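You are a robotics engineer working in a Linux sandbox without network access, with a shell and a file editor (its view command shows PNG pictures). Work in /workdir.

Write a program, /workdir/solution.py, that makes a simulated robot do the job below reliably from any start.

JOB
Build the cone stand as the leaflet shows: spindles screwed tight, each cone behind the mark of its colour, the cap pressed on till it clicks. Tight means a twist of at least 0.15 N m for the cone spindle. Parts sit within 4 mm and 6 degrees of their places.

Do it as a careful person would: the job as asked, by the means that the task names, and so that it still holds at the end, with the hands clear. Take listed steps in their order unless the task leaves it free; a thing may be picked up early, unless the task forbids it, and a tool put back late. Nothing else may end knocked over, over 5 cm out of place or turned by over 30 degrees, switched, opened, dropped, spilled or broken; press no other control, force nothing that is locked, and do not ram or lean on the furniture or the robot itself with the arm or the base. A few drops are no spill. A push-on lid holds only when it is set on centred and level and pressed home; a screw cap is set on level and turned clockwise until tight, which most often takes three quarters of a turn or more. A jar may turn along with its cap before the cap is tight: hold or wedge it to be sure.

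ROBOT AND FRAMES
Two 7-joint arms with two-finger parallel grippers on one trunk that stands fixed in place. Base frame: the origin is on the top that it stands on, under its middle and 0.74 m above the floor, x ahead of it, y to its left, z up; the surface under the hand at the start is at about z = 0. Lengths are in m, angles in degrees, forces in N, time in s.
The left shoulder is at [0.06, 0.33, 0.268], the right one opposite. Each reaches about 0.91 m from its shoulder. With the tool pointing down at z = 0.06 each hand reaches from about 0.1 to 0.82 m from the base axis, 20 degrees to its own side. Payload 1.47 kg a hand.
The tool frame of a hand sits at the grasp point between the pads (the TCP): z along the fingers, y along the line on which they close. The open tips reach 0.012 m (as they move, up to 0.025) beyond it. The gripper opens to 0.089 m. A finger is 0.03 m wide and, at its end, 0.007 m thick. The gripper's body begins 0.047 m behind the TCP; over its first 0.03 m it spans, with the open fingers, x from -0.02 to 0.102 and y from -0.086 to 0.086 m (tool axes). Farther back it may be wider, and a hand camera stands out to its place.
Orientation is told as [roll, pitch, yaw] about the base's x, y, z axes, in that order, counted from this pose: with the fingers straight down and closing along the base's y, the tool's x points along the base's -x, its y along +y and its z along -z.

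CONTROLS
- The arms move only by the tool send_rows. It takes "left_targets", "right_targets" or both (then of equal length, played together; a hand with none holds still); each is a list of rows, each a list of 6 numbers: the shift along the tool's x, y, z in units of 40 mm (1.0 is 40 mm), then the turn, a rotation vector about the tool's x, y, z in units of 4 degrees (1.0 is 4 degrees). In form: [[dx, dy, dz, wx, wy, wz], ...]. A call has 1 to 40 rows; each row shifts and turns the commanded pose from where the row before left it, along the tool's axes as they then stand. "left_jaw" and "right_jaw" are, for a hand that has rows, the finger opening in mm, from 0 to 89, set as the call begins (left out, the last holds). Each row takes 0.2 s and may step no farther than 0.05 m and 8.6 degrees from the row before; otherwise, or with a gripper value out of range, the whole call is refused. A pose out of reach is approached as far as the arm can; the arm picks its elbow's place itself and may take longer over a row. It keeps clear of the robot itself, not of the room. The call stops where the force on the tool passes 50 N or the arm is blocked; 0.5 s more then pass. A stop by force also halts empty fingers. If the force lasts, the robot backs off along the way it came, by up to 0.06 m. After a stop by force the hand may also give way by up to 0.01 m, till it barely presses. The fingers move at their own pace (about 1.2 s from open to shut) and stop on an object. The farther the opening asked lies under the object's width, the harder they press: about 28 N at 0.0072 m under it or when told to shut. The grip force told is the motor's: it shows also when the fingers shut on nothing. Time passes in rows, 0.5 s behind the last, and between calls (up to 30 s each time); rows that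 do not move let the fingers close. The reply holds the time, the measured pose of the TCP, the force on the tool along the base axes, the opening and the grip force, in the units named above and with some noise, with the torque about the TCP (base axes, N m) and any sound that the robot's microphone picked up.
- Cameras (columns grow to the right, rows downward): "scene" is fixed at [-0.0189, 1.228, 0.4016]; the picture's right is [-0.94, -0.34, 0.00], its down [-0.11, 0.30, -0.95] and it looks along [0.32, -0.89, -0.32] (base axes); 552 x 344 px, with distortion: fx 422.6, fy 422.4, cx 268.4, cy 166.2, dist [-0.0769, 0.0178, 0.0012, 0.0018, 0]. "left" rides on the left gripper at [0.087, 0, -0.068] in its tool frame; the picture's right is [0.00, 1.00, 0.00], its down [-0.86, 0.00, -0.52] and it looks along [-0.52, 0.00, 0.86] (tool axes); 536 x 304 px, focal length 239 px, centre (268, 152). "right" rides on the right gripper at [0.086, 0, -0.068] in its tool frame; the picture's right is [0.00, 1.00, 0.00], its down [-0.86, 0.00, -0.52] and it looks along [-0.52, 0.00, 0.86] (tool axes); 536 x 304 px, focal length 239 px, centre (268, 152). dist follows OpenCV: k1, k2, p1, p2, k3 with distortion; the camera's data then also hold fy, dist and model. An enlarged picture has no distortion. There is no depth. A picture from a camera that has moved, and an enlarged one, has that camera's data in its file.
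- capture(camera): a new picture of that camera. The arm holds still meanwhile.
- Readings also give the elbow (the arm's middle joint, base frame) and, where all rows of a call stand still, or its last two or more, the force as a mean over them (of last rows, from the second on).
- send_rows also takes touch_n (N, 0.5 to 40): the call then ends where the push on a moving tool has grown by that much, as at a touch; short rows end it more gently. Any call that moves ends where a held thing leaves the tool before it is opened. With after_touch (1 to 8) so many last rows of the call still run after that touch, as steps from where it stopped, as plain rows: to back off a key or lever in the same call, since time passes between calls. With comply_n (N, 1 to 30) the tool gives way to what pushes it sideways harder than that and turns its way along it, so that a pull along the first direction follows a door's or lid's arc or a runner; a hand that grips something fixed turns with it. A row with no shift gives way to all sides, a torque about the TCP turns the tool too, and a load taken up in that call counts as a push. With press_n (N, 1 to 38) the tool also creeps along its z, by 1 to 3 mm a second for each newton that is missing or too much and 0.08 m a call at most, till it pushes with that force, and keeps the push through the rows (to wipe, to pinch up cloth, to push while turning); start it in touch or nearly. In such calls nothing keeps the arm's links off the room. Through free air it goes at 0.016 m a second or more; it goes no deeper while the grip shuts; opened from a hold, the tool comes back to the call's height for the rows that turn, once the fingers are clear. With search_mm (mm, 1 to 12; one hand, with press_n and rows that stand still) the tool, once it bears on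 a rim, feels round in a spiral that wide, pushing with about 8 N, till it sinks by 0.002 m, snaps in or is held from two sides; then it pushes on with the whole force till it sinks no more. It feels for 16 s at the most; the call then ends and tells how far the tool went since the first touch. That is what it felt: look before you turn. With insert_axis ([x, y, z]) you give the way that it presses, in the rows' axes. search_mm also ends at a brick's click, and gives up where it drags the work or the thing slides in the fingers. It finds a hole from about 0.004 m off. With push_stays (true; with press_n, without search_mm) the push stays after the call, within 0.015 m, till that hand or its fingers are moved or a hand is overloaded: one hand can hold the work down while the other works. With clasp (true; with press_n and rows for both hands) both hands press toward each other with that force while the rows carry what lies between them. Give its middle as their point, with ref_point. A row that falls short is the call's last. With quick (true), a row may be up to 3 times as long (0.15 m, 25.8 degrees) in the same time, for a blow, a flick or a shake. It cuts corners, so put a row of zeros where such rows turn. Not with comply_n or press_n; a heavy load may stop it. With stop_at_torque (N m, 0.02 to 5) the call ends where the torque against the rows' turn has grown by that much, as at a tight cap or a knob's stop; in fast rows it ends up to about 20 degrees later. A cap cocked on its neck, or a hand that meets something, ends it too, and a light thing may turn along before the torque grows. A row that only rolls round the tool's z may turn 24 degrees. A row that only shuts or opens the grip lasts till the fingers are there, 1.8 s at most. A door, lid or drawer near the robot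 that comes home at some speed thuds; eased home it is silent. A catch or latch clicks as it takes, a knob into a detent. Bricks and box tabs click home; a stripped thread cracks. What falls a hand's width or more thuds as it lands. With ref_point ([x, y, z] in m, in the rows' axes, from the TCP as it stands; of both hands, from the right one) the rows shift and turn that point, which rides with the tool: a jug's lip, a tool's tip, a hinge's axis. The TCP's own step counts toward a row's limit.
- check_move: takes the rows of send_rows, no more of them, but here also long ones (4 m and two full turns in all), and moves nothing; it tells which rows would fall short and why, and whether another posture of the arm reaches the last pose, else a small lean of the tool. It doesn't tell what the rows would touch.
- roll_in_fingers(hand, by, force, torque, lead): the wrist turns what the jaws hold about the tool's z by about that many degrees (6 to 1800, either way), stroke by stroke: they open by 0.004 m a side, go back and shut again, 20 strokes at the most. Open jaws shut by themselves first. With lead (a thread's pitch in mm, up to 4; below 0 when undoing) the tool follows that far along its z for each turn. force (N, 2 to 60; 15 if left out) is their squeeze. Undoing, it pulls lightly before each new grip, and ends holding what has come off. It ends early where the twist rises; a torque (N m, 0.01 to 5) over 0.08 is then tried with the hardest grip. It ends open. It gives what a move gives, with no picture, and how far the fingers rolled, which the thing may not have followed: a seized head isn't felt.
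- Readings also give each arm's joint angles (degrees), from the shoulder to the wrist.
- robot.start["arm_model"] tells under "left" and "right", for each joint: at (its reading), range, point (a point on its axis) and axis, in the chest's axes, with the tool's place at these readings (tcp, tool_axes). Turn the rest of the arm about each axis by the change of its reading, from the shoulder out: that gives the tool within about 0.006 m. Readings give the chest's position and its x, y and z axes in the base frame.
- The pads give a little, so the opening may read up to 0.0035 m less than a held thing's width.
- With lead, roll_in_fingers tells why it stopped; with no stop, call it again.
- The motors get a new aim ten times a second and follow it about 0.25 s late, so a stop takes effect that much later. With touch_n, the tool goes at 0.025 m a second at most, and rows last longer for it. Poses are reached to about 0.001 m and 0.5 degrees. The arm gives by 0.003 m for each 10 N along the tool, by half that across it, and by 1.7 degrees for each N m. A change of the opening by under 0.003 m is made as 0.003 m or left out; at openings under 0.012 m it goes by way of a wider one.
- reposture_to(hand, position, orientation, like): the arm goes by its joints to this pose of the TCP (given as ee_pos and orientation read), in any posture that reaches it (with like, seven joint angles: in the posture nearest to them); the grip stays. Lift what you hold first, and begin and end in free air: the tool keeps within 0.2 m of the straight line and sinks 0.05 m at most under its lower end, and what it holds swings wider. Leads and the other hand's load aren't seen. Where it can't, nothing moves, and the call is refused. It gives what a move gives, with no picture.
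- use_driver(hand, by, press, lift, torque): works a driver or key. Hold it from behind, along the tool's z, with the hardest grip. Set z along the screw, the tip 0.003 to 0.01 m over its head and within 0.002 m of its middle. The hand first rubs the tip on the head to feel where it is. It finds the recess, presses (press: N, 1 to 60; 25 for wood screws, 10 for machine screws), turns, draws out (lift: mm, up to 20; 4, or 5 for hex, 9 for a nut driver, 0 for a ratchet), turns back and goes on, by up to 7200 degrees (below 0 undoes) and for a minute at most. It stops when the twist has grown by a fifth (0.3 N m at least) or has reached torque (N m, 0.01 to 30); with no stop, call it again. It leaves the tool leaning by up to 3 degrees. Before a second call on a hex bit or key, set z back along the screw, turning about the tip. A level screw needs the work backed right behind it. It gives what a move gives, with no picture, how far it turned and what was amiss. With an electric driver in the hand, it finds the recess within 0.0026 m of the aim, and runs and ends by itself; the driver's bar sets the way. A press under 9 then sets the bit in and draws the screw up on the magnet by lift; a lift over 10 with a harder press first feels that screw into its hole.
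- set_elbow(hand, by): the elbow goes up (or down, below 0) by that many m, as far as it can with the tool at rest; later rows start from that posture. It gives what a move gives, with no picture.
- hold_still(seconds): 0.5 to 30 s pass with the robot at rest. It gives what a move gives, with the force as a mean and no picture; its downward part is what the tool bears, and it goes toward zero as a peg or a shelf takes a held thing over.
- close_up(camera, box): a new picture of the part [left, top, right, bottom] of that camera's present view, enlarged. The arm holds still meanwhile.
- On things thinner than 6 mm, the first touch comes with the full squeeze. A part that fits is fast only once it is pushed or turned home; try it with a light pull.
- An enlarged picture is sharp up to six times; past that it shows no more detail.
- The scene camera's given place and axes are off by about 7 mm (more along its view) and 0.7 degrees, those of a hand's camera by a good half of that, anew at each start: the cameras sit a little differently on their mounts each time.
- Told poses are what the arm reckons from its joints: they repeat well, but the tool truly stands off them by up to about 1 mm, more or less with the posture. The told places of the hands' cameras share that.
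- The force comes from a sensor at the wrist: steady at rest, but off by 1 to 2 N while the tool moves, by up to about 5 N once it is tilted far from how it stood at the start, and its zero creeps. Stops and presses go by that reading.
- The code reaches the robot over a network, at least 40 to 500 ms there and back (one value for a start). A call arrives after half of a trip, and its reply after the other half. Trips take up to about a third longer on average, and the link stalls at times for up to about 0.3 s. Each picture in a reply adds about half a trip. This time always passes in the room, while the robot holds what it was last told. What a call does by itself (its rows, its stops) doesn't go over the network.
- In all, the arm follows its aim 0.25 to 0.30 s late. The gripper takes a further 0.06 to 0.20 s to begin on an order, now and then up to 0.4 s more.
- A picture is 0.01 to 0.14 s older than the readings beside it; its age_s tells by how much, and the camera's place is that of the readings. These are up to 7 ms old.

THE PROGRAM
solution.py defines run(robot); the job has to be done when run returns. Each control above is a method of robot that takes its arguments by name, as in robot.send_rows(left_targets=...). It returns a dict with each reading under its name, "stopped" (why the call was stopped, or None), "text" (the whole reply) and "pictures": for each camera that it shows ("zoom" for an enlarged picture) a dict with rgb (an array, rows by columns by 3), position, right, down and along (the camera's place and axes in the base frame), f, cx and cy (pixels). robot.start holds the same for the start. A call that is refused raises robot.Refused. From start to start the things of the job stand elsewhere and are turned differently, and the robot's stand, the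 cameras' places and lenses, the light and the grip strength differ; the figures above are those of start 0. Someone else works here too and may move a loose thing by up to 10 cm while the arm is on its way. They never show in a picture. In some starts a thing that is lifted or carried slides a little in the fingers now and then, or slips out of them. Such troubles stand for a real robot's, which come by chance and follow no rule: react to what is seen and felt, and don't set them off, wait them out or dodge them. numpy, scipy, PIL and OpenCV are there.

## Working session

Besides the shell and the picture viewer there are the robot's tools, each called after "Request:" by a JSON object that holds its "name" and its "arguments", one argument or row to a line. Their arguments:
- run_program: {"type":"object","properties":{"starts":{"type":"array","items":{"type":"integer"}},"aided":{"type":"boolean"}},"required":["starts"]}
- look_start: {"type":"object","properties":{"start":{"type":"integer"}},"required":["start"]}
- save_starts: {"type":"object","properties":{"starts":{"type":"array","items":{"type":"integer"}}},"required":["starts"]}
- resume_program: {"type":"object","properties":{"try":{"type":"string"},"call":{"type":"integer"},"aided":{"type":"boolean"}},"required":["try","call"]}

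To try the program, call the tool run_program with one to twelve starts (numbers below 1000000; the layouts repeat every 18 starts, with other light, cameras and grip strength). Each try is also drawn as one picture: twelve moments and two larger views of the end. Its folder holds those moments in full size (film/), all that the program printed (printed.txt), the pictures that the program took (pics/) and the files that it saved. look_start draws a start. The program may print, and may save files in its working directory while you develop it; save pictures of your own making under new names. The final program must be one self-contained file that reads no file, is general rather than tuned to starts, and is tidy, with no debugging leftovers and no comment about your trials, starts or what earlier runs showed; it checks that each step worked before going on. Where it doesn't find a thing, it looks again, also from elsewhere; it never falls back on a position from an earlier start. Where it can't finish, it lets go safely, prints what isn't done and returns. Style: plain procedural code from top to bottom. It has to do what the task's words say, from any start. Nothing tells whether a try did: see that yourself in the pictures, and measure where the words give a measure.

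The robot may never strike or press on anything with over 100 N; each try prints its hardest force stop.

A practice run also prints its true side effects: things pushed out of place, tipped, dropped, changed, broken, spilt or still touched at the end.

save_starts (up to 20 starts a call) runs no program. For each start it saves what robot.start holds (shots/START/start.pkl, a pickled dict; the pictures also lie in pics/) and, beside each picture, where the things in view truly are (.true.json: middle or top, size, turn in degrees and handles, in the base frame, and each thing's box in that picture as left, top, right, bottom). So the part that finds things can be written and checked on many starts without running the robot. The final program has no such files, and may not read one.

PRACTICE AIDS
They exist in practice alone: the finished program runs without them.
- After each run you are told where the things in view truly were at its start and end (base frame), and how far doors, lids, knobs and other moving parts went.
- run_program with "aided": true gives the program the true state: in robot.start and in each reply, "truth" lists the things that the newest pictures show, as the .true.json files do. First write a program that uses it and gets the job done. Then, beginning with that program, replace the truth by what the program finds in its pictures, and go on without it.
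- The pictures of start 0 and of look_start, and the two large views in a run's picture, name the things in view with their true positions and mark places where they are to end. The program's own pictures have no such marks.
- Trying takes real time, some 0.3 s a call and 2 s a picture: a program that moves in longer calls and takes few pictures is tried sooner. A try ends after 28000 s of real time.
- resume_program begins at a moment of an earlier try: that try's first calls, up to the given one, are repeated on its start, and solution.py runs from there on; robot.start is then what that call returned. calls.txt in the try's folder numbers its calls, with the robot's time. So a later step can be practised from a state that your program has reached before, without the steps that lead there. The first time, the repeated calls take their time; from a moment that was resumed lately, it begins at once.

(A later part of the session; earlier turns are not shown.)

```bash
cd /workdir && cat src/30_move.py src/40_vision.py
```

```text
# ---------------------------------------------------------------- moving

def rows_along(poses):
    steps = [inv(a) @ b for a, b in zip(poses, poses[1:])]
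    return [np.r_[step[:3, 3] / 0.04, rotation_vector(step) / 4].tolist() for step in steps]


def send(hand, goals, jaw=None, **options):
    """Takes the hand through the poses, one row each, and returns the last reply."""
    if jaw is not None:
        options[hand + "_jaw"] = float(np.clip(jaw * 1000, 0, 89))
    for first in range(0, len(goals), 40):
        part = goals[first:first + 40]
        reply = act("send_rows", **{hand + "_targets": rows_along([state.aims[hand]] + part)}, **options)
        is_free_of_load = norm(force(hand)) < 2
        state.aims[hand] = part[-1]
        if reply["stopped"] or (is_free_of_load and apart(tcp(hand), part[-1]) > 0.003):
            state.aims[hand] = tcp(hand)
            break
    check_load(hand)
    return reply


def move(hand, goal, step=0.04, **options):
    """Goes in a straight line."""
    return send(hand, line_of(state.aims[hand], goal, step)[1:], **options)


def move_freely(hand, goal, **options):
    """Goes in a straight line on which nothing should be met."""
    reply = move(hand, goal, **options)
    if reply["stopped"] or apart(tcp(hand), goal) > 0.008:
        raise Failed("the %s hand did not get where it should (%s)" % (hand, reply["stopped"] or "out of reach"))


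def creep(hand, goal, step):
    """Goes slowly in a straight line, and stops at a touch. Tells whether the hand got there."""
    is_stopped = move(hand, goal, step, touch_n=5)["stopped"]
    return apart(tcp(hand), goal) < (0.0015 if is_stopped else 0.003)


def can_move(hand, *goals):
    poses = [tcp(hand)]
    for goal in goals:
        poses += line_of(poses[-1], goal, 0.03)[1:]
    return "every row is in reach" in act("check_move", **{hand + "_targets": rows_along(poses)[:40]})["text"]


def set_jaw(hand, opening):
    if abs(gap(hand) - opening) > 0.003:
        send(hand, [state.aims[hand]], jaw=opening)


def steady_force(hand):
    act("hold_still", seconds=0.5)
    return force(hand)


def check_load(hand):
    """Keeps a held thing's pose with the hand, and notices if it has left the fingers."""
    load = state.loads[hand]
    if load:
        load.thing.pose = tcp(hand) @ inv(load.grasp)
        if gap(hand) < 0.006:
            state.loads[hand], state.retreats[hand] = None, raised(tcp(hand), 0.08)
            load.thing.lost = True
            raise Failed("the %s slipped out of the fingers" % load.thing.kind)


def standing_things():
    held = [load.thing for load in state.loads.values() if load]
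    return [thing for thing in state.things if not thing.lost and not any(thing is h for h in held)]


def path_clearance(hand, angles, poses):
    """The least room round the hand, its load and the arm on a way."""
    body = hand_balls(gap(hand))
    load = state.loads[hand]
    if load:
        points = apply(inv(load.grasp), corners(load.thing)[::3])
        body = np.vstack([body, np.c_[points, np.full(len(points), 0.003)]])
    body = moved_balls(poses, body)
    links = arm_balls(hand, angles)
    room = solids(standing_things() + [TABLE])
    return min(clearance(np.vstack([body, links]), room), clearance(body, solids(fixtures())) + 0.015,
               ball_clearance(np.vstack([body[::7], links]), robot_balls(other(hand))[::3]) + 0.005)


def stages(hand, start, end, height):
    """Joint angles that part a long way into short ones, with the tool kept up at this height."""
    stops = np.linspace(start, end, int(np.abs(end - start)[:6].max() / 50) + 2)
    for k in range(1, len(stops) - 1):
        pose = forward(hand, stops[k])[1][0]
        lifted = posture(hand, raised(pose, max(0, height - pose[2, 3])), stops[k])
        if lifted is not None:
            stops[k] = lifted
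    return stops


def crossing(hand, goal, angles, lowest):
    """The lowest roomy way to cross over to above the goal: its height and its stops. None if all are blocked."""
    start, now, ways = tcp(hand), joints(hand), []
    for height in np.arange(lowest, 0.56, 0.025):
        first, last = (raised(pose, max(0, height - pose[2, 3])) for pose in (start, goal))
        ends = now if height <= start[2, 3] else posture(hand, first, now), posture(hand, last, angles)
        if ends[0] is not None and ends[1] is not None:
            stops = stages(hand, *ends, height)
            way = np.vstack([np.linspace(a, b, int(np.abs(b - a).max() / 3) + 2) for a, b in zip(stops, stops[1:])])
            room = path_clearance(hand, way, forward(hand, way)[1])
            found = SimpleNamespace(height=height, stops=stops[1:], poses=[*forward(hand, stops)[1][1:-1], last],
                                    cost=height / 50 - room)
            if room > 0.03:
                return found
            if room > 0.012:
                ways.append(found)
    return min(ways, key=lambda way: way.cost, default=None)


def reposture(hand, pose, angles):
    """Goes by the joints. Tells whether the robot found a way."""
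    orientation = Rotation.from_matrix((pose @ DOWN)[:3, :3]).as_euler("xyz", degrees=True)
    try:
        reply = act("reposture_to", hand=hand, position=pose[:3, 3].tolist(),
                    orientation=orientation.tolist(), like=angles.tolist())
    except Failed:
        return False
    state.aims[hand] = tcp(hand) if reply["stopped"] else pose
    check_load(hand)
    if reply["stopped"]:
        raise Failed("the %s arm was stopped on its way (%s)" % (hand, reply["stopped"]))
    return True


def travel(hand, goal, angles=None):
    """Takes the hand to a pose in free air, over whatever stands between."""
    angles = posture(hand, goal) if angles is None else angles
    if angles is None:
        raise Failed("a pose is out of the %s hand's reach" % hand)
    if np.abs(angles - joints(hand)).max() < 25 and apart(tcp(hand), goal) < 0.1:
        if path_clearance(hand, [joints(hand), angles], line_of(tcp(hand), goal)) > 0.008:
            return move_freely(hand, goal)
    if tcp(hand)[2, 3] < 0.15 and not can_move(hand, raised(tcp(hand), 0.15)):
        move(hand, tcp(hand) @ shift(z=-0.07), 0.01, touch_n=10)
    way = crossing(hand, goal, angles, min(tcp(hand)[2, 3], goal[2, 3]))
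    while way:
        if way.height > tcp(hand)[2, 3] + 0.002:
            move_freely(hand, raised(tcp(hand), way.height - tcp(hand)[2, 3]))
        if all(reposture(hand, pose, stop) for pose, stop in zip(way.poses, way.stops)):
            return move_freely(hand, goal)
        way = crossing(hand, goal, angles, way.height + 0.04)
    raise Failed("no clear way for the %s hand" % hand)


# ---------------------------------------------------------------- measuring in pictures

def mount_of(hand, picture):
    """The camera's told pose in the tool frame."""
    pose = shift(*picture["position"])
    pose[:3, :3] = Rotation.from_matrix(np.array([picture[k] for k in ("right", "down", "along")]).T).as_matrix()
    return inv(tcp(hand)) @ pose


def new_view(hand, picture):
    rgb = np.asarray(picture["rgb"], np.float32)
    return SimpleNamespace(hand=hand, tool=tcp(hand), f=picture["f"], rgb=rgb, size=np.array(rgb.shape[1::-1]),
                           centre=np.array([picture["cx"], picture["cy"]]) - 0.5,
                           smooth=cv2.GaussianBlur(rgb, (0, 0), 0.8),
                           robot=np.vstack([robot_balls(h) for h in HANDS]))


def blank_view(hand, tool):
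    """What the whole picture would cover with the tool at this pose."""
    lens = state.lenses[hand]
    return SimpleNamespace(hand=hand, tool=tool, f=lens.f, size=lens.size, centre=lens.centre,
                           robot=moved_balls(tool, hand_balls(gap(hand))))


def camera(view):
    return view.tool @ state.mounts[view.hand]


def project(view, points):
    local = apply(inv(camera(view)), points)
    return view.centre + view.f * local[..., :2] / np.maximum(local[..., 2:], 0.005)


def on_level(view, pixels, height):
    """Where the rays of these pixels meet a level plane."""
    pixels, eye = np.asarray(pixels, float), camera(view)
    rays = np.concatenate([(pixels - view.centre) / view.f, np.ones(pixels.shape[:-1] + (1,))], -1) @ eye[:3, :3].T
    return eye[:3, 3] + rays * (height - eye[2, 3]) / np.minimum(rays[..., 2:], -1e-3)


def inside(view, pixels, margin=4):
    return ((pixels > margin) & (pixels < view.size - 1 - margin)).all(-1)


def take(hand, points=None, margin=0.012):
    """A new picture: the whole one, or one enlarged round these points."""
    if points is None:
        return new_view(hand, act("capture", camera=hand)["pictures"][hand])
    whole = blank_view(hand, tcp(hand))
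    pixels = np.clip(project(whole, points), 0, whole.size)
    border = margin * whole.f / norm(np.mean(points, 0) - camera(whole)[:3, 3])
    share = np.clip(((np.ptp(pixels, axis=0) + 2 * border) / whole.size).max(), 1 / 6, 1)
    corner = np.clip((pixels.min(0) + pixels.max(0) - share * whole.size) / 2, 0, (1 - share) * whole.size)
    box = np.r_[corner, corner + share * whole.size].round(2).tolist()
    return new_view(hand, act("close_up", camera=hand, box=box)["pictures"]["zoom"])


def hidden(view, points, thing):
    """Which of these points of the thing lie behind the robot or behind a solid piece."""
    eye = camera(view)[:3, 3]
    lengths = norm(points - eye, axis=1)
    rays = (points - eye) / lengths[:, None]
    spheres = view.robot[norm(view.robot[:, :3] - eye, axis=1) > view.robot[:, 3] + 0.02]
    depth = np.clip(rays @ (spheres[:, :3] - eye).T, 0, lengths[:, None])
    squares = ((spheres[:, :3] - eye) ** 2).sum(1) - 2 * depth * (rays @ (spheres[:, :3] - eye).T) + depth ** 2
    covered = (squares < (spheres[:, 3] + 0.002) ** 2).any(1)
    others = [t for t in state.things if t is not thing and not t.lost] + fixtures()
    for covers, swell, short in ((solids([thing]), -0.0004, 0), (solids(others, "opaque"), 0.0012, 0.004)):
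        for planes, _, _ in covers:
            start = planes[:, :3] @ eye + planes[:, 3] - swell
            slope = rays @ planes[:, :3].T + 1e-12
            crossing = -start / slope
            covered |= (np.where(slope < 0, crossing, 0).max(1)
                        < np.minimum(np.where(slope > 0, crossing, 9).min(1), lengths - short))
    return covered


def outline(thing, view):
    """Points on the thing's outlines that the view shows, their outward normals and their tones."""
    found, rings = [np.zeros((0, 9))], []
    for part in thing.pieces:
        world = apply(thing.pose, part.points)
        if part.tone is None or apply(inv(camera(view)), world)[:, 2].min() < 0.01:
            continue
        pixels = project(view, world)
        ring = cv2.convexHull(pixels.astype(np.float32), returnPoints=False)[:, 0]
        rings.append((part.tone, pixels[ring].astype(np.float32)))
        ring = np.r_[ring, ring[0]]
        sides = np.diff(pixels[ring], axis=0)
        walked = np.r_[0, np.cumsum(norm(sides, axis=1) + 1e-6)]
        count = int(np.clip(walked[-1] / 5, 20, 90))
        at = (np.arange(count) + 0.5) * walked[-1] / count
        side = np.searchsorted(walked, at) - 1
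        part_way = ((at - walked[side]) / np.diff(walked)[side])[:, None]
        points = (1 - part_way) * part.points[ring[side]] + part_way * part.points[ring[side + 1]]
        normals = sides[side, ::-1] * [1, -1] / np.diff(walked)[side, None]
        found.append(np.c_[points, normals, np.tile(part.tone, (count, 1))])
    found = np.vstack(found)
    world = apply(thing.pose, found[:, :3])
    pixels, outer = project(view, world), np.ones(len(world), bool)
    for tone, ring in rings:
        if not tone[3]:
            same = np.flatnonzero((found[:, 5:] == tone).all(1))
            outer[same] &= np.array([cv2.pointPolygonTest(ring, pixel, True) < 0.3 for pixel in pixels[same].tolist()])
    shown = outer & inside(view, pixels)
    shown[shown] = ~hidden(view, world[shown], thing)
    return SimpleNamespace(points=found[shown, :3], normals=found[shown, 3:5], tones=found[shown, 5:],
                           share=shown.sum() / max(outer.sum(), 1))


def nudge(frame, amounts):
    """A small motion (shifts in m, turns in degrees) about the frame's origin and axes."""
    return frame @ shift(*amounts[:3]) @ turn(*amounts[3:]) @ inv(frame)


def slide(thing, view, frame, span):
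    """Moves the thing, within the span, to where its outlines best lie on the picture's edges."""
    seen = outline(thing, view)
    if len(seen.points) < 8:
        return
    some = slice(None, None, len(seen.points) // 130 + 1)
    local = apply(inv(frame) @ thing.pose, seen.points[some])
    free = np.flatnonzero(span)
    steps = 33 if len(free) < 3 else 15
    units = np.zeros((steps ** len(free), 6))
    units[:, free] = list(itertools.product(np.linspace(-1, 1, steps), repeat=len(free)))
    trials = units * span
    pixels = project(view, apply(frame, local + trials[:, None, :3] + np.cross(np.radians(trials[:, None, 3:]), local)))
    x, y = np.moveaxis(np.clip(pixels.round().astype(int), 0, view.size - 1), -1, 0)
    blur = max(0.8, max(span[:3]) / steps * view.f / norm(middle(thing) - camera(view)[:3, 3]))
    dy, dx = np.gradient(cv2.GaussianBlur(view.rgb, (0, 0), blur), axis=(0, 1))
    score = -0.03 * (units ** 2).sum(1) * len(local)
    for tone in np.unique(seen.tones[some], axis=0):
        own = (seen.tones[some] == tone).all(1)
        drops = []
        for mix in (tone[:3], np.full(3, tone[3] / 2)):
            slope = np.stack([dx @ mix, dy @ mix], -1)
            slope /= norm(slope, axis=2, keepdims=True) + 5 / blur
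            drops.append(-(slope[y[:, own], x[:, own]] * seen.normals[some][own]).sum(2))
        score += (np.maximum(drops[0], np.abs(drops[1])) ** 2 * inside(view, pixels[:, own], 0)).sum(1)
    thing.pose = nudge(frame, trials[score.argmax()]) @ thing.pose


def edges(thing, view, reach):
    """For each outline point, the plane through the camera that holds the nearest fitting edge."""
    seen = outline(thing, view)
    pixel = norm(middle(thing) - camera(view)[:3, 3]) / view.f
    result = SimpleNamespace(view=view, points=seen.points[:0], planes=seen.points[:0], pixel=pixel,
                             misses=np.zeros(0), shown=len(seen.points), share=seen.share)
    if len(seen.points) < 8:
        return result
    radius = int(np.clip(reach / pixel, 3, 30))
    offsets = np.arange(-radius - 1, radius + 2)
    pixels = project(view, apply(thing.pose, seen.points))
    grid = (pixels[:, None] + offsets[:, None] * seen.normals[:, None]).astype(np.float32)
    values = cv2.remap(view.smooth, grid[..., 0], grid[..., 1], cv2.INTER_LINEAR, borderMode=cv2.BORDER_REPLICATE)
    change = (values[:, :-2] - values[:, 2:]) / 2
    drop = np.maximum((change * seen.tones[:, None, :3]).sum(2), norm(change, axis=2) * seen.tones[:, 3:])
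    peaks = drop[:, 1:-1] * (drop[:, 1:-1] >= drop[:, :-2]) * (drop[:, 1:-1] >= drop[:, 2:])
    best = (np.sqrt(np.maximum(peaks, 0)) * np.exp(-0.5 * (offsets[2:-2] / radius) ** 2)).argmax(1)
    before, peak, after = (drop[np.arange(len(best)), best + k] for k in range(3))
    misses = offsets[2:-2][best] + np.clip((before - after) / np.minimum(2 * (before + after) - 4 * peak, -1e-6), -1, 1)
    good = (peak > 2) & (peak >= before) & (peak >= after)
    spots = (pixels + misses[:, None] * seen.normals - view.centre) / view.f
    planes = np.c_[seen.normals, -(spots * seen.normals).sum(1)]
    result.points, result.misses = seen.points[good], misses[good]
    result.planes = (planes / norm(planes, axis=1, keepdims=True))[good]
    return result


def solve(thing, prior, sightings, frame, spread, tolerance, mount_spread=(0,) * 6, play=0):
    """Sets the thing's pose, and if asked the camera's mount, so that outlines lie on their edges.

    The spreads say how far each may differ from what was known; `play` is the error of each told tool pose.
    Blur may make all outlines of a picture a little too wide or too narrow; that is allowed for too.
    """
    hand = sightings[0].view.hand
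    mount = state.mounts[hand]
    units = np.tile([1, 1, 1, np.pi / 180, np.pi / 180, np.pi / 180], 2)
    spread = np.r_[spread, mount_spread]
    offset = inv(frame) @ thing.pose @ inv(prior) @ frame
    amounts = np.r_[offset[:3, 3], rotation_vector(offset), np.zeros(6)]
    for _ in range(6):
        normal, wanted = np.eye(12), -np.divide(amounts, spread, out=np.zeros(12), where=spread > 0)
        for sighting in sightings:
            to_camera = inv(camera(sighting.view)) @ frame
            local = apply(inv(frame) @ thing.pose, sighting.points)
            seen, planes = apply(to_camera, local), sighting.planes
            turned = planes @ to_camera[:3, :3]
            misses = (planes * seen).sum(1)
            slopes = np.c_[turned, np.cross(local, turned), -planes, -np.cross(seen, planes)] * units * spread
            noise = max(0.00015, sighting.pixel / 3)
            weights = 10 / (len(misses) + 10) / noise ** 2 / (1 + (misses / max(tolerance, noise)) ** 2)
            shared = np.c_[planes * play, np.full(len(planes), noise)]
            loose = shared.T * weights
            weighted = slopes.T * weights - (loose @ slopes).T @ np.linalg.solve(loose @ shared + np.eye(4), loose)
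            normal += weighted @ slopes
            wanted -= weighted @ misses
        amounts += np.linalg.solve(normal, wanted) * spread
        thing.pose = nudge(frame, amounts[:6]) @ prior
        state.mounts[hand] = mount @ shift(*amounts[6:9]) @ turn(*amounts[9:])


def match(thing, view, frame, spread, span):
    """Fits the thing to the view. The result's `support` is the share of its outline that lies on edges."""
    prior, best = thing.pose, None
    slide(thing, view, frame, np.array(span, float))
    for start in (thing.pose, prior):
        thing.pose = start
        for reach in (0.003, 0.0015, 0.0008):
            solve(thing, prior, [edges(thing, view, reach)], frame, spread, reach / 4)
        sighting = edges(thing, view, 0.002)
        close = np.abs(sighting.misses) < max(1, 0.0007 / sighting.pixel)
        sighting.support, sighting.pose = close.sum() / max(sighting.shown, 20), thing.pose
        if not best or sighting.support > best.support:
            best = sighting
        if best.support > 0.85:
            break
    thing.pose = best.pose
    return best
```

```bash
cd /workdir && cat src/50_find.py src/55_look.py
```

```text
# ---------------------------------------------------------------- finding things

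# Things known by two spots: their colours, how far apart they are, and the point between them.
PAIRS = {"base": ("yellow", "red", 2 * MARK_X / 1000, np.array([0, MARK_Y, SLAB_TOP]) / 1000),
         "leaflet": ("yellow", "red", 0.086, on_leaflet(100, 100, 47, 47)[0] / 1000),
         "bar": ("red", "red", 0.170, np.array([0, 0, 0.012]))}


def patch(colour, core, *leans):
    """A thing's colour, points well within what has that colour (in mm), and the leans at which it can rest."""
    return SimpleNamespace(colour=colour, core=np.array(core) / 1000, leans=leans)


def axis_between(bottom, top):
    return np.linspace([0, 0, bottom], [0, 0, top], 14)


THREAD = lathe((23, 32), (23, 87), (23, 142))[::6]
PATCHES = {"rack": patch("wood", [[0, 0, 15]], 0),
           "dish": patch("cream", lathe((45, 5))[::3], 0),
           "spindle": patch("blue", axis_between(2, 86), 0, 93.8),
           "red cone": patch("red", THREAD, 0, 98.6),
           "yellow cone": patch("yellow", THREAD, 0, 98.6),
           "lower pole": patch("cream", axis_between(3, 147), 90),
           "upper pole": patch("cream", axis_between(34, 138), 92),
           "bar": patch("cream", np.linspace([-73, 0, 8], [73, 0, 8], 14)),
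           "cap": patch("dark", block(9, 9, 5, 13), 0)}


def colour_mask(view, colour):
    """Where the picture has this colour, with the table's grey taken as neutral."""
    pixels = view.smooth[::4, ::4].reshape(-1, 3)
    greys = pixels[(np.ptp(pixels, axis=1) < 0.3 * pixels.max(1)) & (pixels.max(1) > 60)]
    grey = state.greys.setdefault(view.hand, np.median(greys, 0))
    hue, saturation, value = cv2.split(cv2.cvtColor(view.smooth / grey, cv2.COLOR_RGB2HSV))
    if colour == "dark":
        return (value < 0.5) & (saturation < 0.5)
    if colour == "cream":
        is_tinted = saturation > np.interp(value, [0.5, 0.6, 0.78, 0.8, 1.14, 1.15], [1, 0.14, 0.11, 0.07, 0.07, 0.04])
        return (hue > 15) & (hue < 70) & (saturation < 0.35) & is_tinted
    centre, width, least = {"red": (-3, 17, 0.3), "wood": (24, 10, 0.35),
                            "yellow": (48, 14, 0.42), "blue": (210, 20, 0.45)}[colour]
    return (np.abs(wrapped(hue - centre)) < width) & (saturation > least) & (value > 0.3)


def silhouette(view, points):
    return cv2.convexHull(np.clip(project(view, points), -3000, 3000).round().astype(np.int32))


def strange_pixels(view, colour):
    """Where the picture has this colour though no known thing of that colour is there."""
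    mask = colour_mask(view, colour).astype(np.uint8)
    for thing in standing_things():
        if colour == (PATCHES[thing.kind].colour if thing.kind in PATCHES else "cream"):
            for part in thing.pieces[1:] if thing.kind in ("base", "backdrop") else thing.pieces:
                points = apply(thing.pose, part.points)
                if apply(inv(camera(view)), points)[:, 2].min() > 0.01:
                    cv2.fillConvexPoly(mask, silhouette(view, points), 0)
    return mask


def patches(view, colour, height):
    """The patches of a colour, taken as lying level at this height."""
    count, labels, sizes, _ = cv2.connectedComponentsWithStats(strange_pixels(view, colour))
    found = []
    for label in np.flatnonzero(sizes[1:, cv2.CC_STAT_AREA] >= 5) + 1:
        points = on_level(view, np.argwhere(labels == label)[:, ::-1], height)[:, :2]
        centre, sides, angle = cv2.minAreaRect(points.astype(np.float32))
        found.append(SimpleNamespace(centre=np.array(centre), length=max(sides), pixels=len(points),
                                     direction=angle + 90 * (sides[1] > sides[0])))
    return found


def guesses(kind, view):
    """Poses at which the picture's colours suggest such a thing."""
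    found = []
    if kind in PAIRS:
        *colours, distance, between = PAIRS[kind]
        spots = ([p.centre for p in patches(view, colour, between[2]) if 0.006 < p.length < 0.05] for colour in colours)
        for first, second in itertools.product(*spots):
            if abs(norm(second - first) / distance - 1) < 0.12:
                found += [shift(*(first + second) / 2) @ turn(z=heading(second - first) + flip) @ shift(*-between[:2])
                          for flip in (0, 180)]
        return found
    known_by, points = PATCHES[kind], corners(new_thing(kind, None))
    for tilt in known_by.leans:
        attitude = on_table(kind, turn(y=tilt))
        anchor = apply(attitude, known_by.core.mean(0))
        for spot, flip in itertools.product(patches(view, known_by.colour, anchor[2]), (0, 180)):
            pose = shift(*spot.centre) @ turn(z=spot.direction + flip) @ shift(*-anchor[:2]) @ attitude
            if (tilt or kind == "rack" or not flip) and 0.2 < spot.pixels / (
                    cv2.contourArea(silhouette(view, apply(pose, points))) + 1) < 1.5:
                found.append(pose)
    if kind.endswith("pole"):
        found += [rack.pose @ shift(x, 0, 0.012) for rack in all_of("rack") for x in (-0.045, 0.045)]
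    return found


def all_of(kind):
    return [thing for thing in state.things if thing.kind == kind]


def resting_spread(thing):
    """How a thing that rests on the table may differ from its pose: shifts, then turns."""
    if thing.kind.endswith("pole") and lean(thing.pose) < 10:
        return np.array([0.003, 0.003, 0, 0.3, 0.3, 3])
    is_round = thing.kind in GRIPS and GRIPS[thing.kind].spin < 90 and not 30 < lean(thing.pose) < 150
    return np.array([0.01, 0.01, 0, 0, 0, 0 if is_round else 8])


def match_resting(thing, view, span=0.012):
    spread = resting_spread(thing)
    frame = shift(*features(thing).mean(0)[:2])
    return match(thing, view, frame, spread, [span, span, 0, 0, 0, spread[5] if spread[5] > 3 else 0])


def features(thing):
    return apply(thing.pose, np.vstack([part.points for part in thing.pieces if part.tone]))


def evidence(thing, views):
    """How well the views agree that the thing is about where its pose says."""
    sightings = [match_resting(new_thing(thing.kind, thing.pose), view, 0.006) for view in views]
    shares = np.array([sighting.share for sighting in sightings]) ** 2
    return shares @ [sighting.support for sighting in sightings] / (shares.sum() + 0.15)


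def detect(kind, views):
    """The things of this kind that the views show apart from the known ones, the surest first."""
    found = []
    for view in views:
        for pose in guesses(kind, view):
            thing = new_thing(kind, pose)
            if min(norm(middle(thing) - arm.shoulder) for arm in state.arms.values()) > 0.85:
                continue
            if match_resting(thing, view, 0.02 if kind in ("dish", "red cone", "yellow cone") else 0.008).support < 0.4:
                continue
            spot = np.array([[*middle(thing), 0]])
            taken = kind != "base" and clearance(spot, solids(standing_things() + fixtures())) < 0.002
            twice = any(norm(middle(thing) - middle(t)) < 0.004 and np.allclose(thing.pose, t.pose, atol=0.1)
                        for t in found)
            if not taken and not twice:
                thing.evidence = evidence(thing, views)
                found.append(thing)
    return sorted((thing for thing in found if thing.evidence > 0.45), key=lambda thing: -thing.evidence)


# ---------------------------------------------------------------- looking round

HIGH = 0.40


def home(hand, azimuth, radius):
    """A high pose, in this direction from the shoulder, from which the camera looks down on the table."""
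    return (shift(*state.arms[hand].shoulder[:2], HIGH) @ turn(z=azimuth) @ shift(x=radius)
            @ turn(z=180) @ DOWN @ turn(y=15))


def bearing(hand, point):
    return heading(point - state.arms[hand].shoulder)


def look_from(hand, pose):
    travel(hand, pose)
    return take(hand)


def overlooks(hand, point):
    """Free poses from which the point is seen from above, each from another side."""
    radius = norm((point - state.arms[hand].shoulder)[:2])
    poses = (home(hand, bearing(hand, point) + swing, np.clip(radius + beyond, 0.22, 0.45))
             for swing, beyond in ((0, 0.03), (-30, 0.08), (30, 0.08), (0, -0.1), (-60, 0), (60, 0), (0, 0.2)))
    return (pose for pose in poses if is_free(hand, pose))


def find(kind, point, views):
    """Finds a thing of this kind in the views, to which more from round the point are added while it is in doubt."""
    found = detect(kind, views)
    for pose in overlooks(state.main, point):
        if found and (len(views) > 1 or found[0].evidence > 0.7):
            break
        if not any(is_like(view.tool, pose, 0.01, 3) for view in views):
            views.append(look_from(state.main, pose))
            found = detect(kind, views)
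    if not found:
        raise Failed("no %s is to be seen" % kind)
    return found[0]


def rise(hand):
    """Goes straight up, above everything on the table."""
    if tcp(hand)[2, 3] < HIGH - 0.01:
        move(hand, raised(tcp(hand), HIGH - tcp(hand)[2, 3]))


def put(thing, pose):
    """Gives the thing a new pose, and takes along what is built on it."""
    for rider in state.things:
        if rider.carrier is thing:
            put(rider, pose @ inv(thing.pose) @ rider.pose)
    thing.pose = pose


def notice_changes(view):
    """Follows the loose things that the view shows to have been moved. Tells whether there were any."""
    changed = False
    for thing in standing_things():
        if thing.kind in GRIPS and not thing.carrier:
            sighting = match_resting(new_thing(thing.kind, thing.pose), view, 0.006)
            if sighting.share > 0.5 and sighting.support < 0.35:
                thing.lost = True
                found = [t for t in detect(thing.kind, [view]) if 0.01 < norm(middle(t) - middle(thing)) < 0.13]
                thing.lost = False
                if found and found[0].evidence > 0.6:
                    thing.pose, changed = found[0].pose, True
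    return changed


def viewpoint(hand, point, distance, swing, off_axis=18):
    """The upright tool pose that has the point before its camera, turned by `swing` from facing the arm."""
    yaw = heading(point - state.arms[hand].shoulder) + 180 + swing
    ray = distance * np.array([-np.sin(np.radians(off_axis)), 0, np.cos(np.radians(off_axis))])
    return shift(*point) @ turn(z=yaw) @ DOWN @ shift(*-(state.mounts[hand][:3, 3] + ray))


def is_free(hand, pose):
    angles = posture(hand, pose)
    return (angles is not None and awkwardness(angles) < 3
            and path_clearance(hand, angles, line_of(pose, raised(pose, 0.15), 0.03)) > 0.025)


def calibrate(record, viewpoints):
    """Looks at the base from further sides, and finds its pose together with the camera's true mount."""
    hand, base = state.main, state.base
    for distance, swing, off_axis in viewpoints:
        pose = viewpoint(hand, middle(base), distance, swing, off_axis)
        if not is_free(hand, pose):
            continue
        travel(hand, pose)
        frame = shift(*middle(base))
        sighting = match(new_thing("base", base.pose), take(hand, features(base), 0.02), frame,
                         [0.01, 0.01, 0.01, 0.5, 0.5, 3], [0.014, 0.014, 0, 0, 0, 0])
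        if sighting.support > 0.45:
            close = np.abs(sighting.misses) < 1.5
            sighting.points, sighting.planes = sighting.points[close], sighting.planes[close]
            record.sightings.append(sighting)
            state.mounts[hand] = record.mount
            solve(base, record.pose, record.sightings, frame, resting_spread(base), 0.02,
                  [0.002, 0.002, 0.005, 0.3, 0.3, 0.3], 0.0003)


def park(hand):
    """Draws the hand in, turns it away from the work as far as the room allows, and stands the arm up."""
    away = 1 if hand == "left" else -1
    for azimuth in (70, 35, 0, -35):
        way = [home(hand, a, 0.2) for a in np.linspace(bearing(hand, tcp(hand)[:3, 3]), away * azimuth, 6)]
        if all(is_free(hand, pose) for pose in way):
            travel(hand, way[-1])
            return move(hand, raised(home(hand, away * azimuth, 0.22), 0.25))


def find_base():
    """Looks down with both hands, first from the directions in which they stand."""
    views, first = [], {hand: bearing(hand, tcp(hand)[:3, 3]) for hand in HANDS}
    for hand in HANDS:
        rise(hand)
    for part, radius in ((1, 0.27), (0.5, 0.24), (0, 0.24), (1, 0.33)):
        views += [look_from(hand, home(hand, part * first[hand], radius)) for hand in HANDS]
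        found = detect("base", views)
        if found and found[0].evidence > 0.6:
            return found[0]
    raise Failed("no base is to be seen")


def kit_area():
    """The stretch of table that the kit and its leaflet take up."""
    points = [apply(thing.pose, corners(thing)) for thing in standing_things() if thing.kind in ("base", "leaflet")]
    return ConvexHull(np.vstack(points + [middle(thing) for thing in standing_things() if thing.kind in GRIPS])[:, :2])


def beyond_kit(points):
    return (np.asarray(points)[..., :2] @ state.area.equations[:, :2].T + state.area.equations[:, 2]).max(-1)


def find_parts(behind, views):
    """Adds the kit's parts to the known things. One that is not found counts as lost till it is needed."""
    for side in (-0.26, 0.28):
        poses = overlooks(state.main, apply(state.base.pose, [side, 0.03, 0]))
        views += [look_from(state.main, pose) for pose in itertools.islice(poses, 1)]
    for kind in ("red cone", "yellow cone", "rack", "dish", "dish", "bar",
                 "lower pole", "upper pole", "spindle", "spindle", "cap"):
        try:
            thing = find(kind, behind, views)
        except Failed:
            thing = new_thing(kind, shift(*behind))
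            thing.lost = True
        state.things.append(thing)
    state.area = kit_area()


def survey():
    """Finds the kit, chooses the hand that builds, and measures how its camera sits."""
    state.things, state.bulges = [], []
    base = state.base = find_base()
    state.things.append(base)
    hand = state.main = min(HANDS, key=lambda h: norm(middle(base) - state.arms[h].shoulder))
    idle = other(hand)
    travel(idle, home(idle, bearing(idle, tcp(idle)[:3, 3]), 0.2))

    views, behind = [], apply(base.pose, [0, 0.14, 0])
    leaflet = find("leaflet", behind, views)
    backdrop = shift(*leaflet.pose[:2, 3]) @ turn(z=heading(base.pose[:, 0]))
    state.things += [leaflet, new_thing("backdrop", backdrop)]
    park(idle)
    state.bulges = [SimpleNamespace(pose=shift(*arm_balls(idle, joints(idle))[0, :2]), pieces=BULGE)]

    record = SimpleNamespace(mount=state.mounts[hand], pose=base.pose, sightings=[])
    calibrate(record, [(0.36, 0, 15), (0.34, 80, 25), (0.34, -80, 25)])
    find_parts(behind, views)
    calibrate(record, [(0.2, -50, 15), (0.2, 0, 25), (0.2, 50, 15)])
    if len(record.sightings) < 3:
        raise Failed("the base could not be measured")
    for thing in standing_things():
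        if thing.kind not in ("base", "backdrop"):
            match_resting(thing, max(views, key=lambda view: outline(thing, view).share))
    state.red_side = red_side(base, views)


def red_side(base, views):
    """On which side of the base's middle its red mark lies: -1 or 1."""
    votes = 0
    for view, side in itertools.product(views, (-1, 1)):
        pixel = project(view, apply(base.pose, np.array([side * MARK_X, MARK_Y, SLAB_TOP]) / 1000))
        if inside(view, pixel):
            x, y = pixel.round().astype(int)
            votes += side * (int(colour_mask(view, "red")[y, x]) - int(colour_mask(view, "yellow")[y, x]))
    if not votes:
        raise Failed("the colours of the marks could not be told")
    return np.sign(votes)
```

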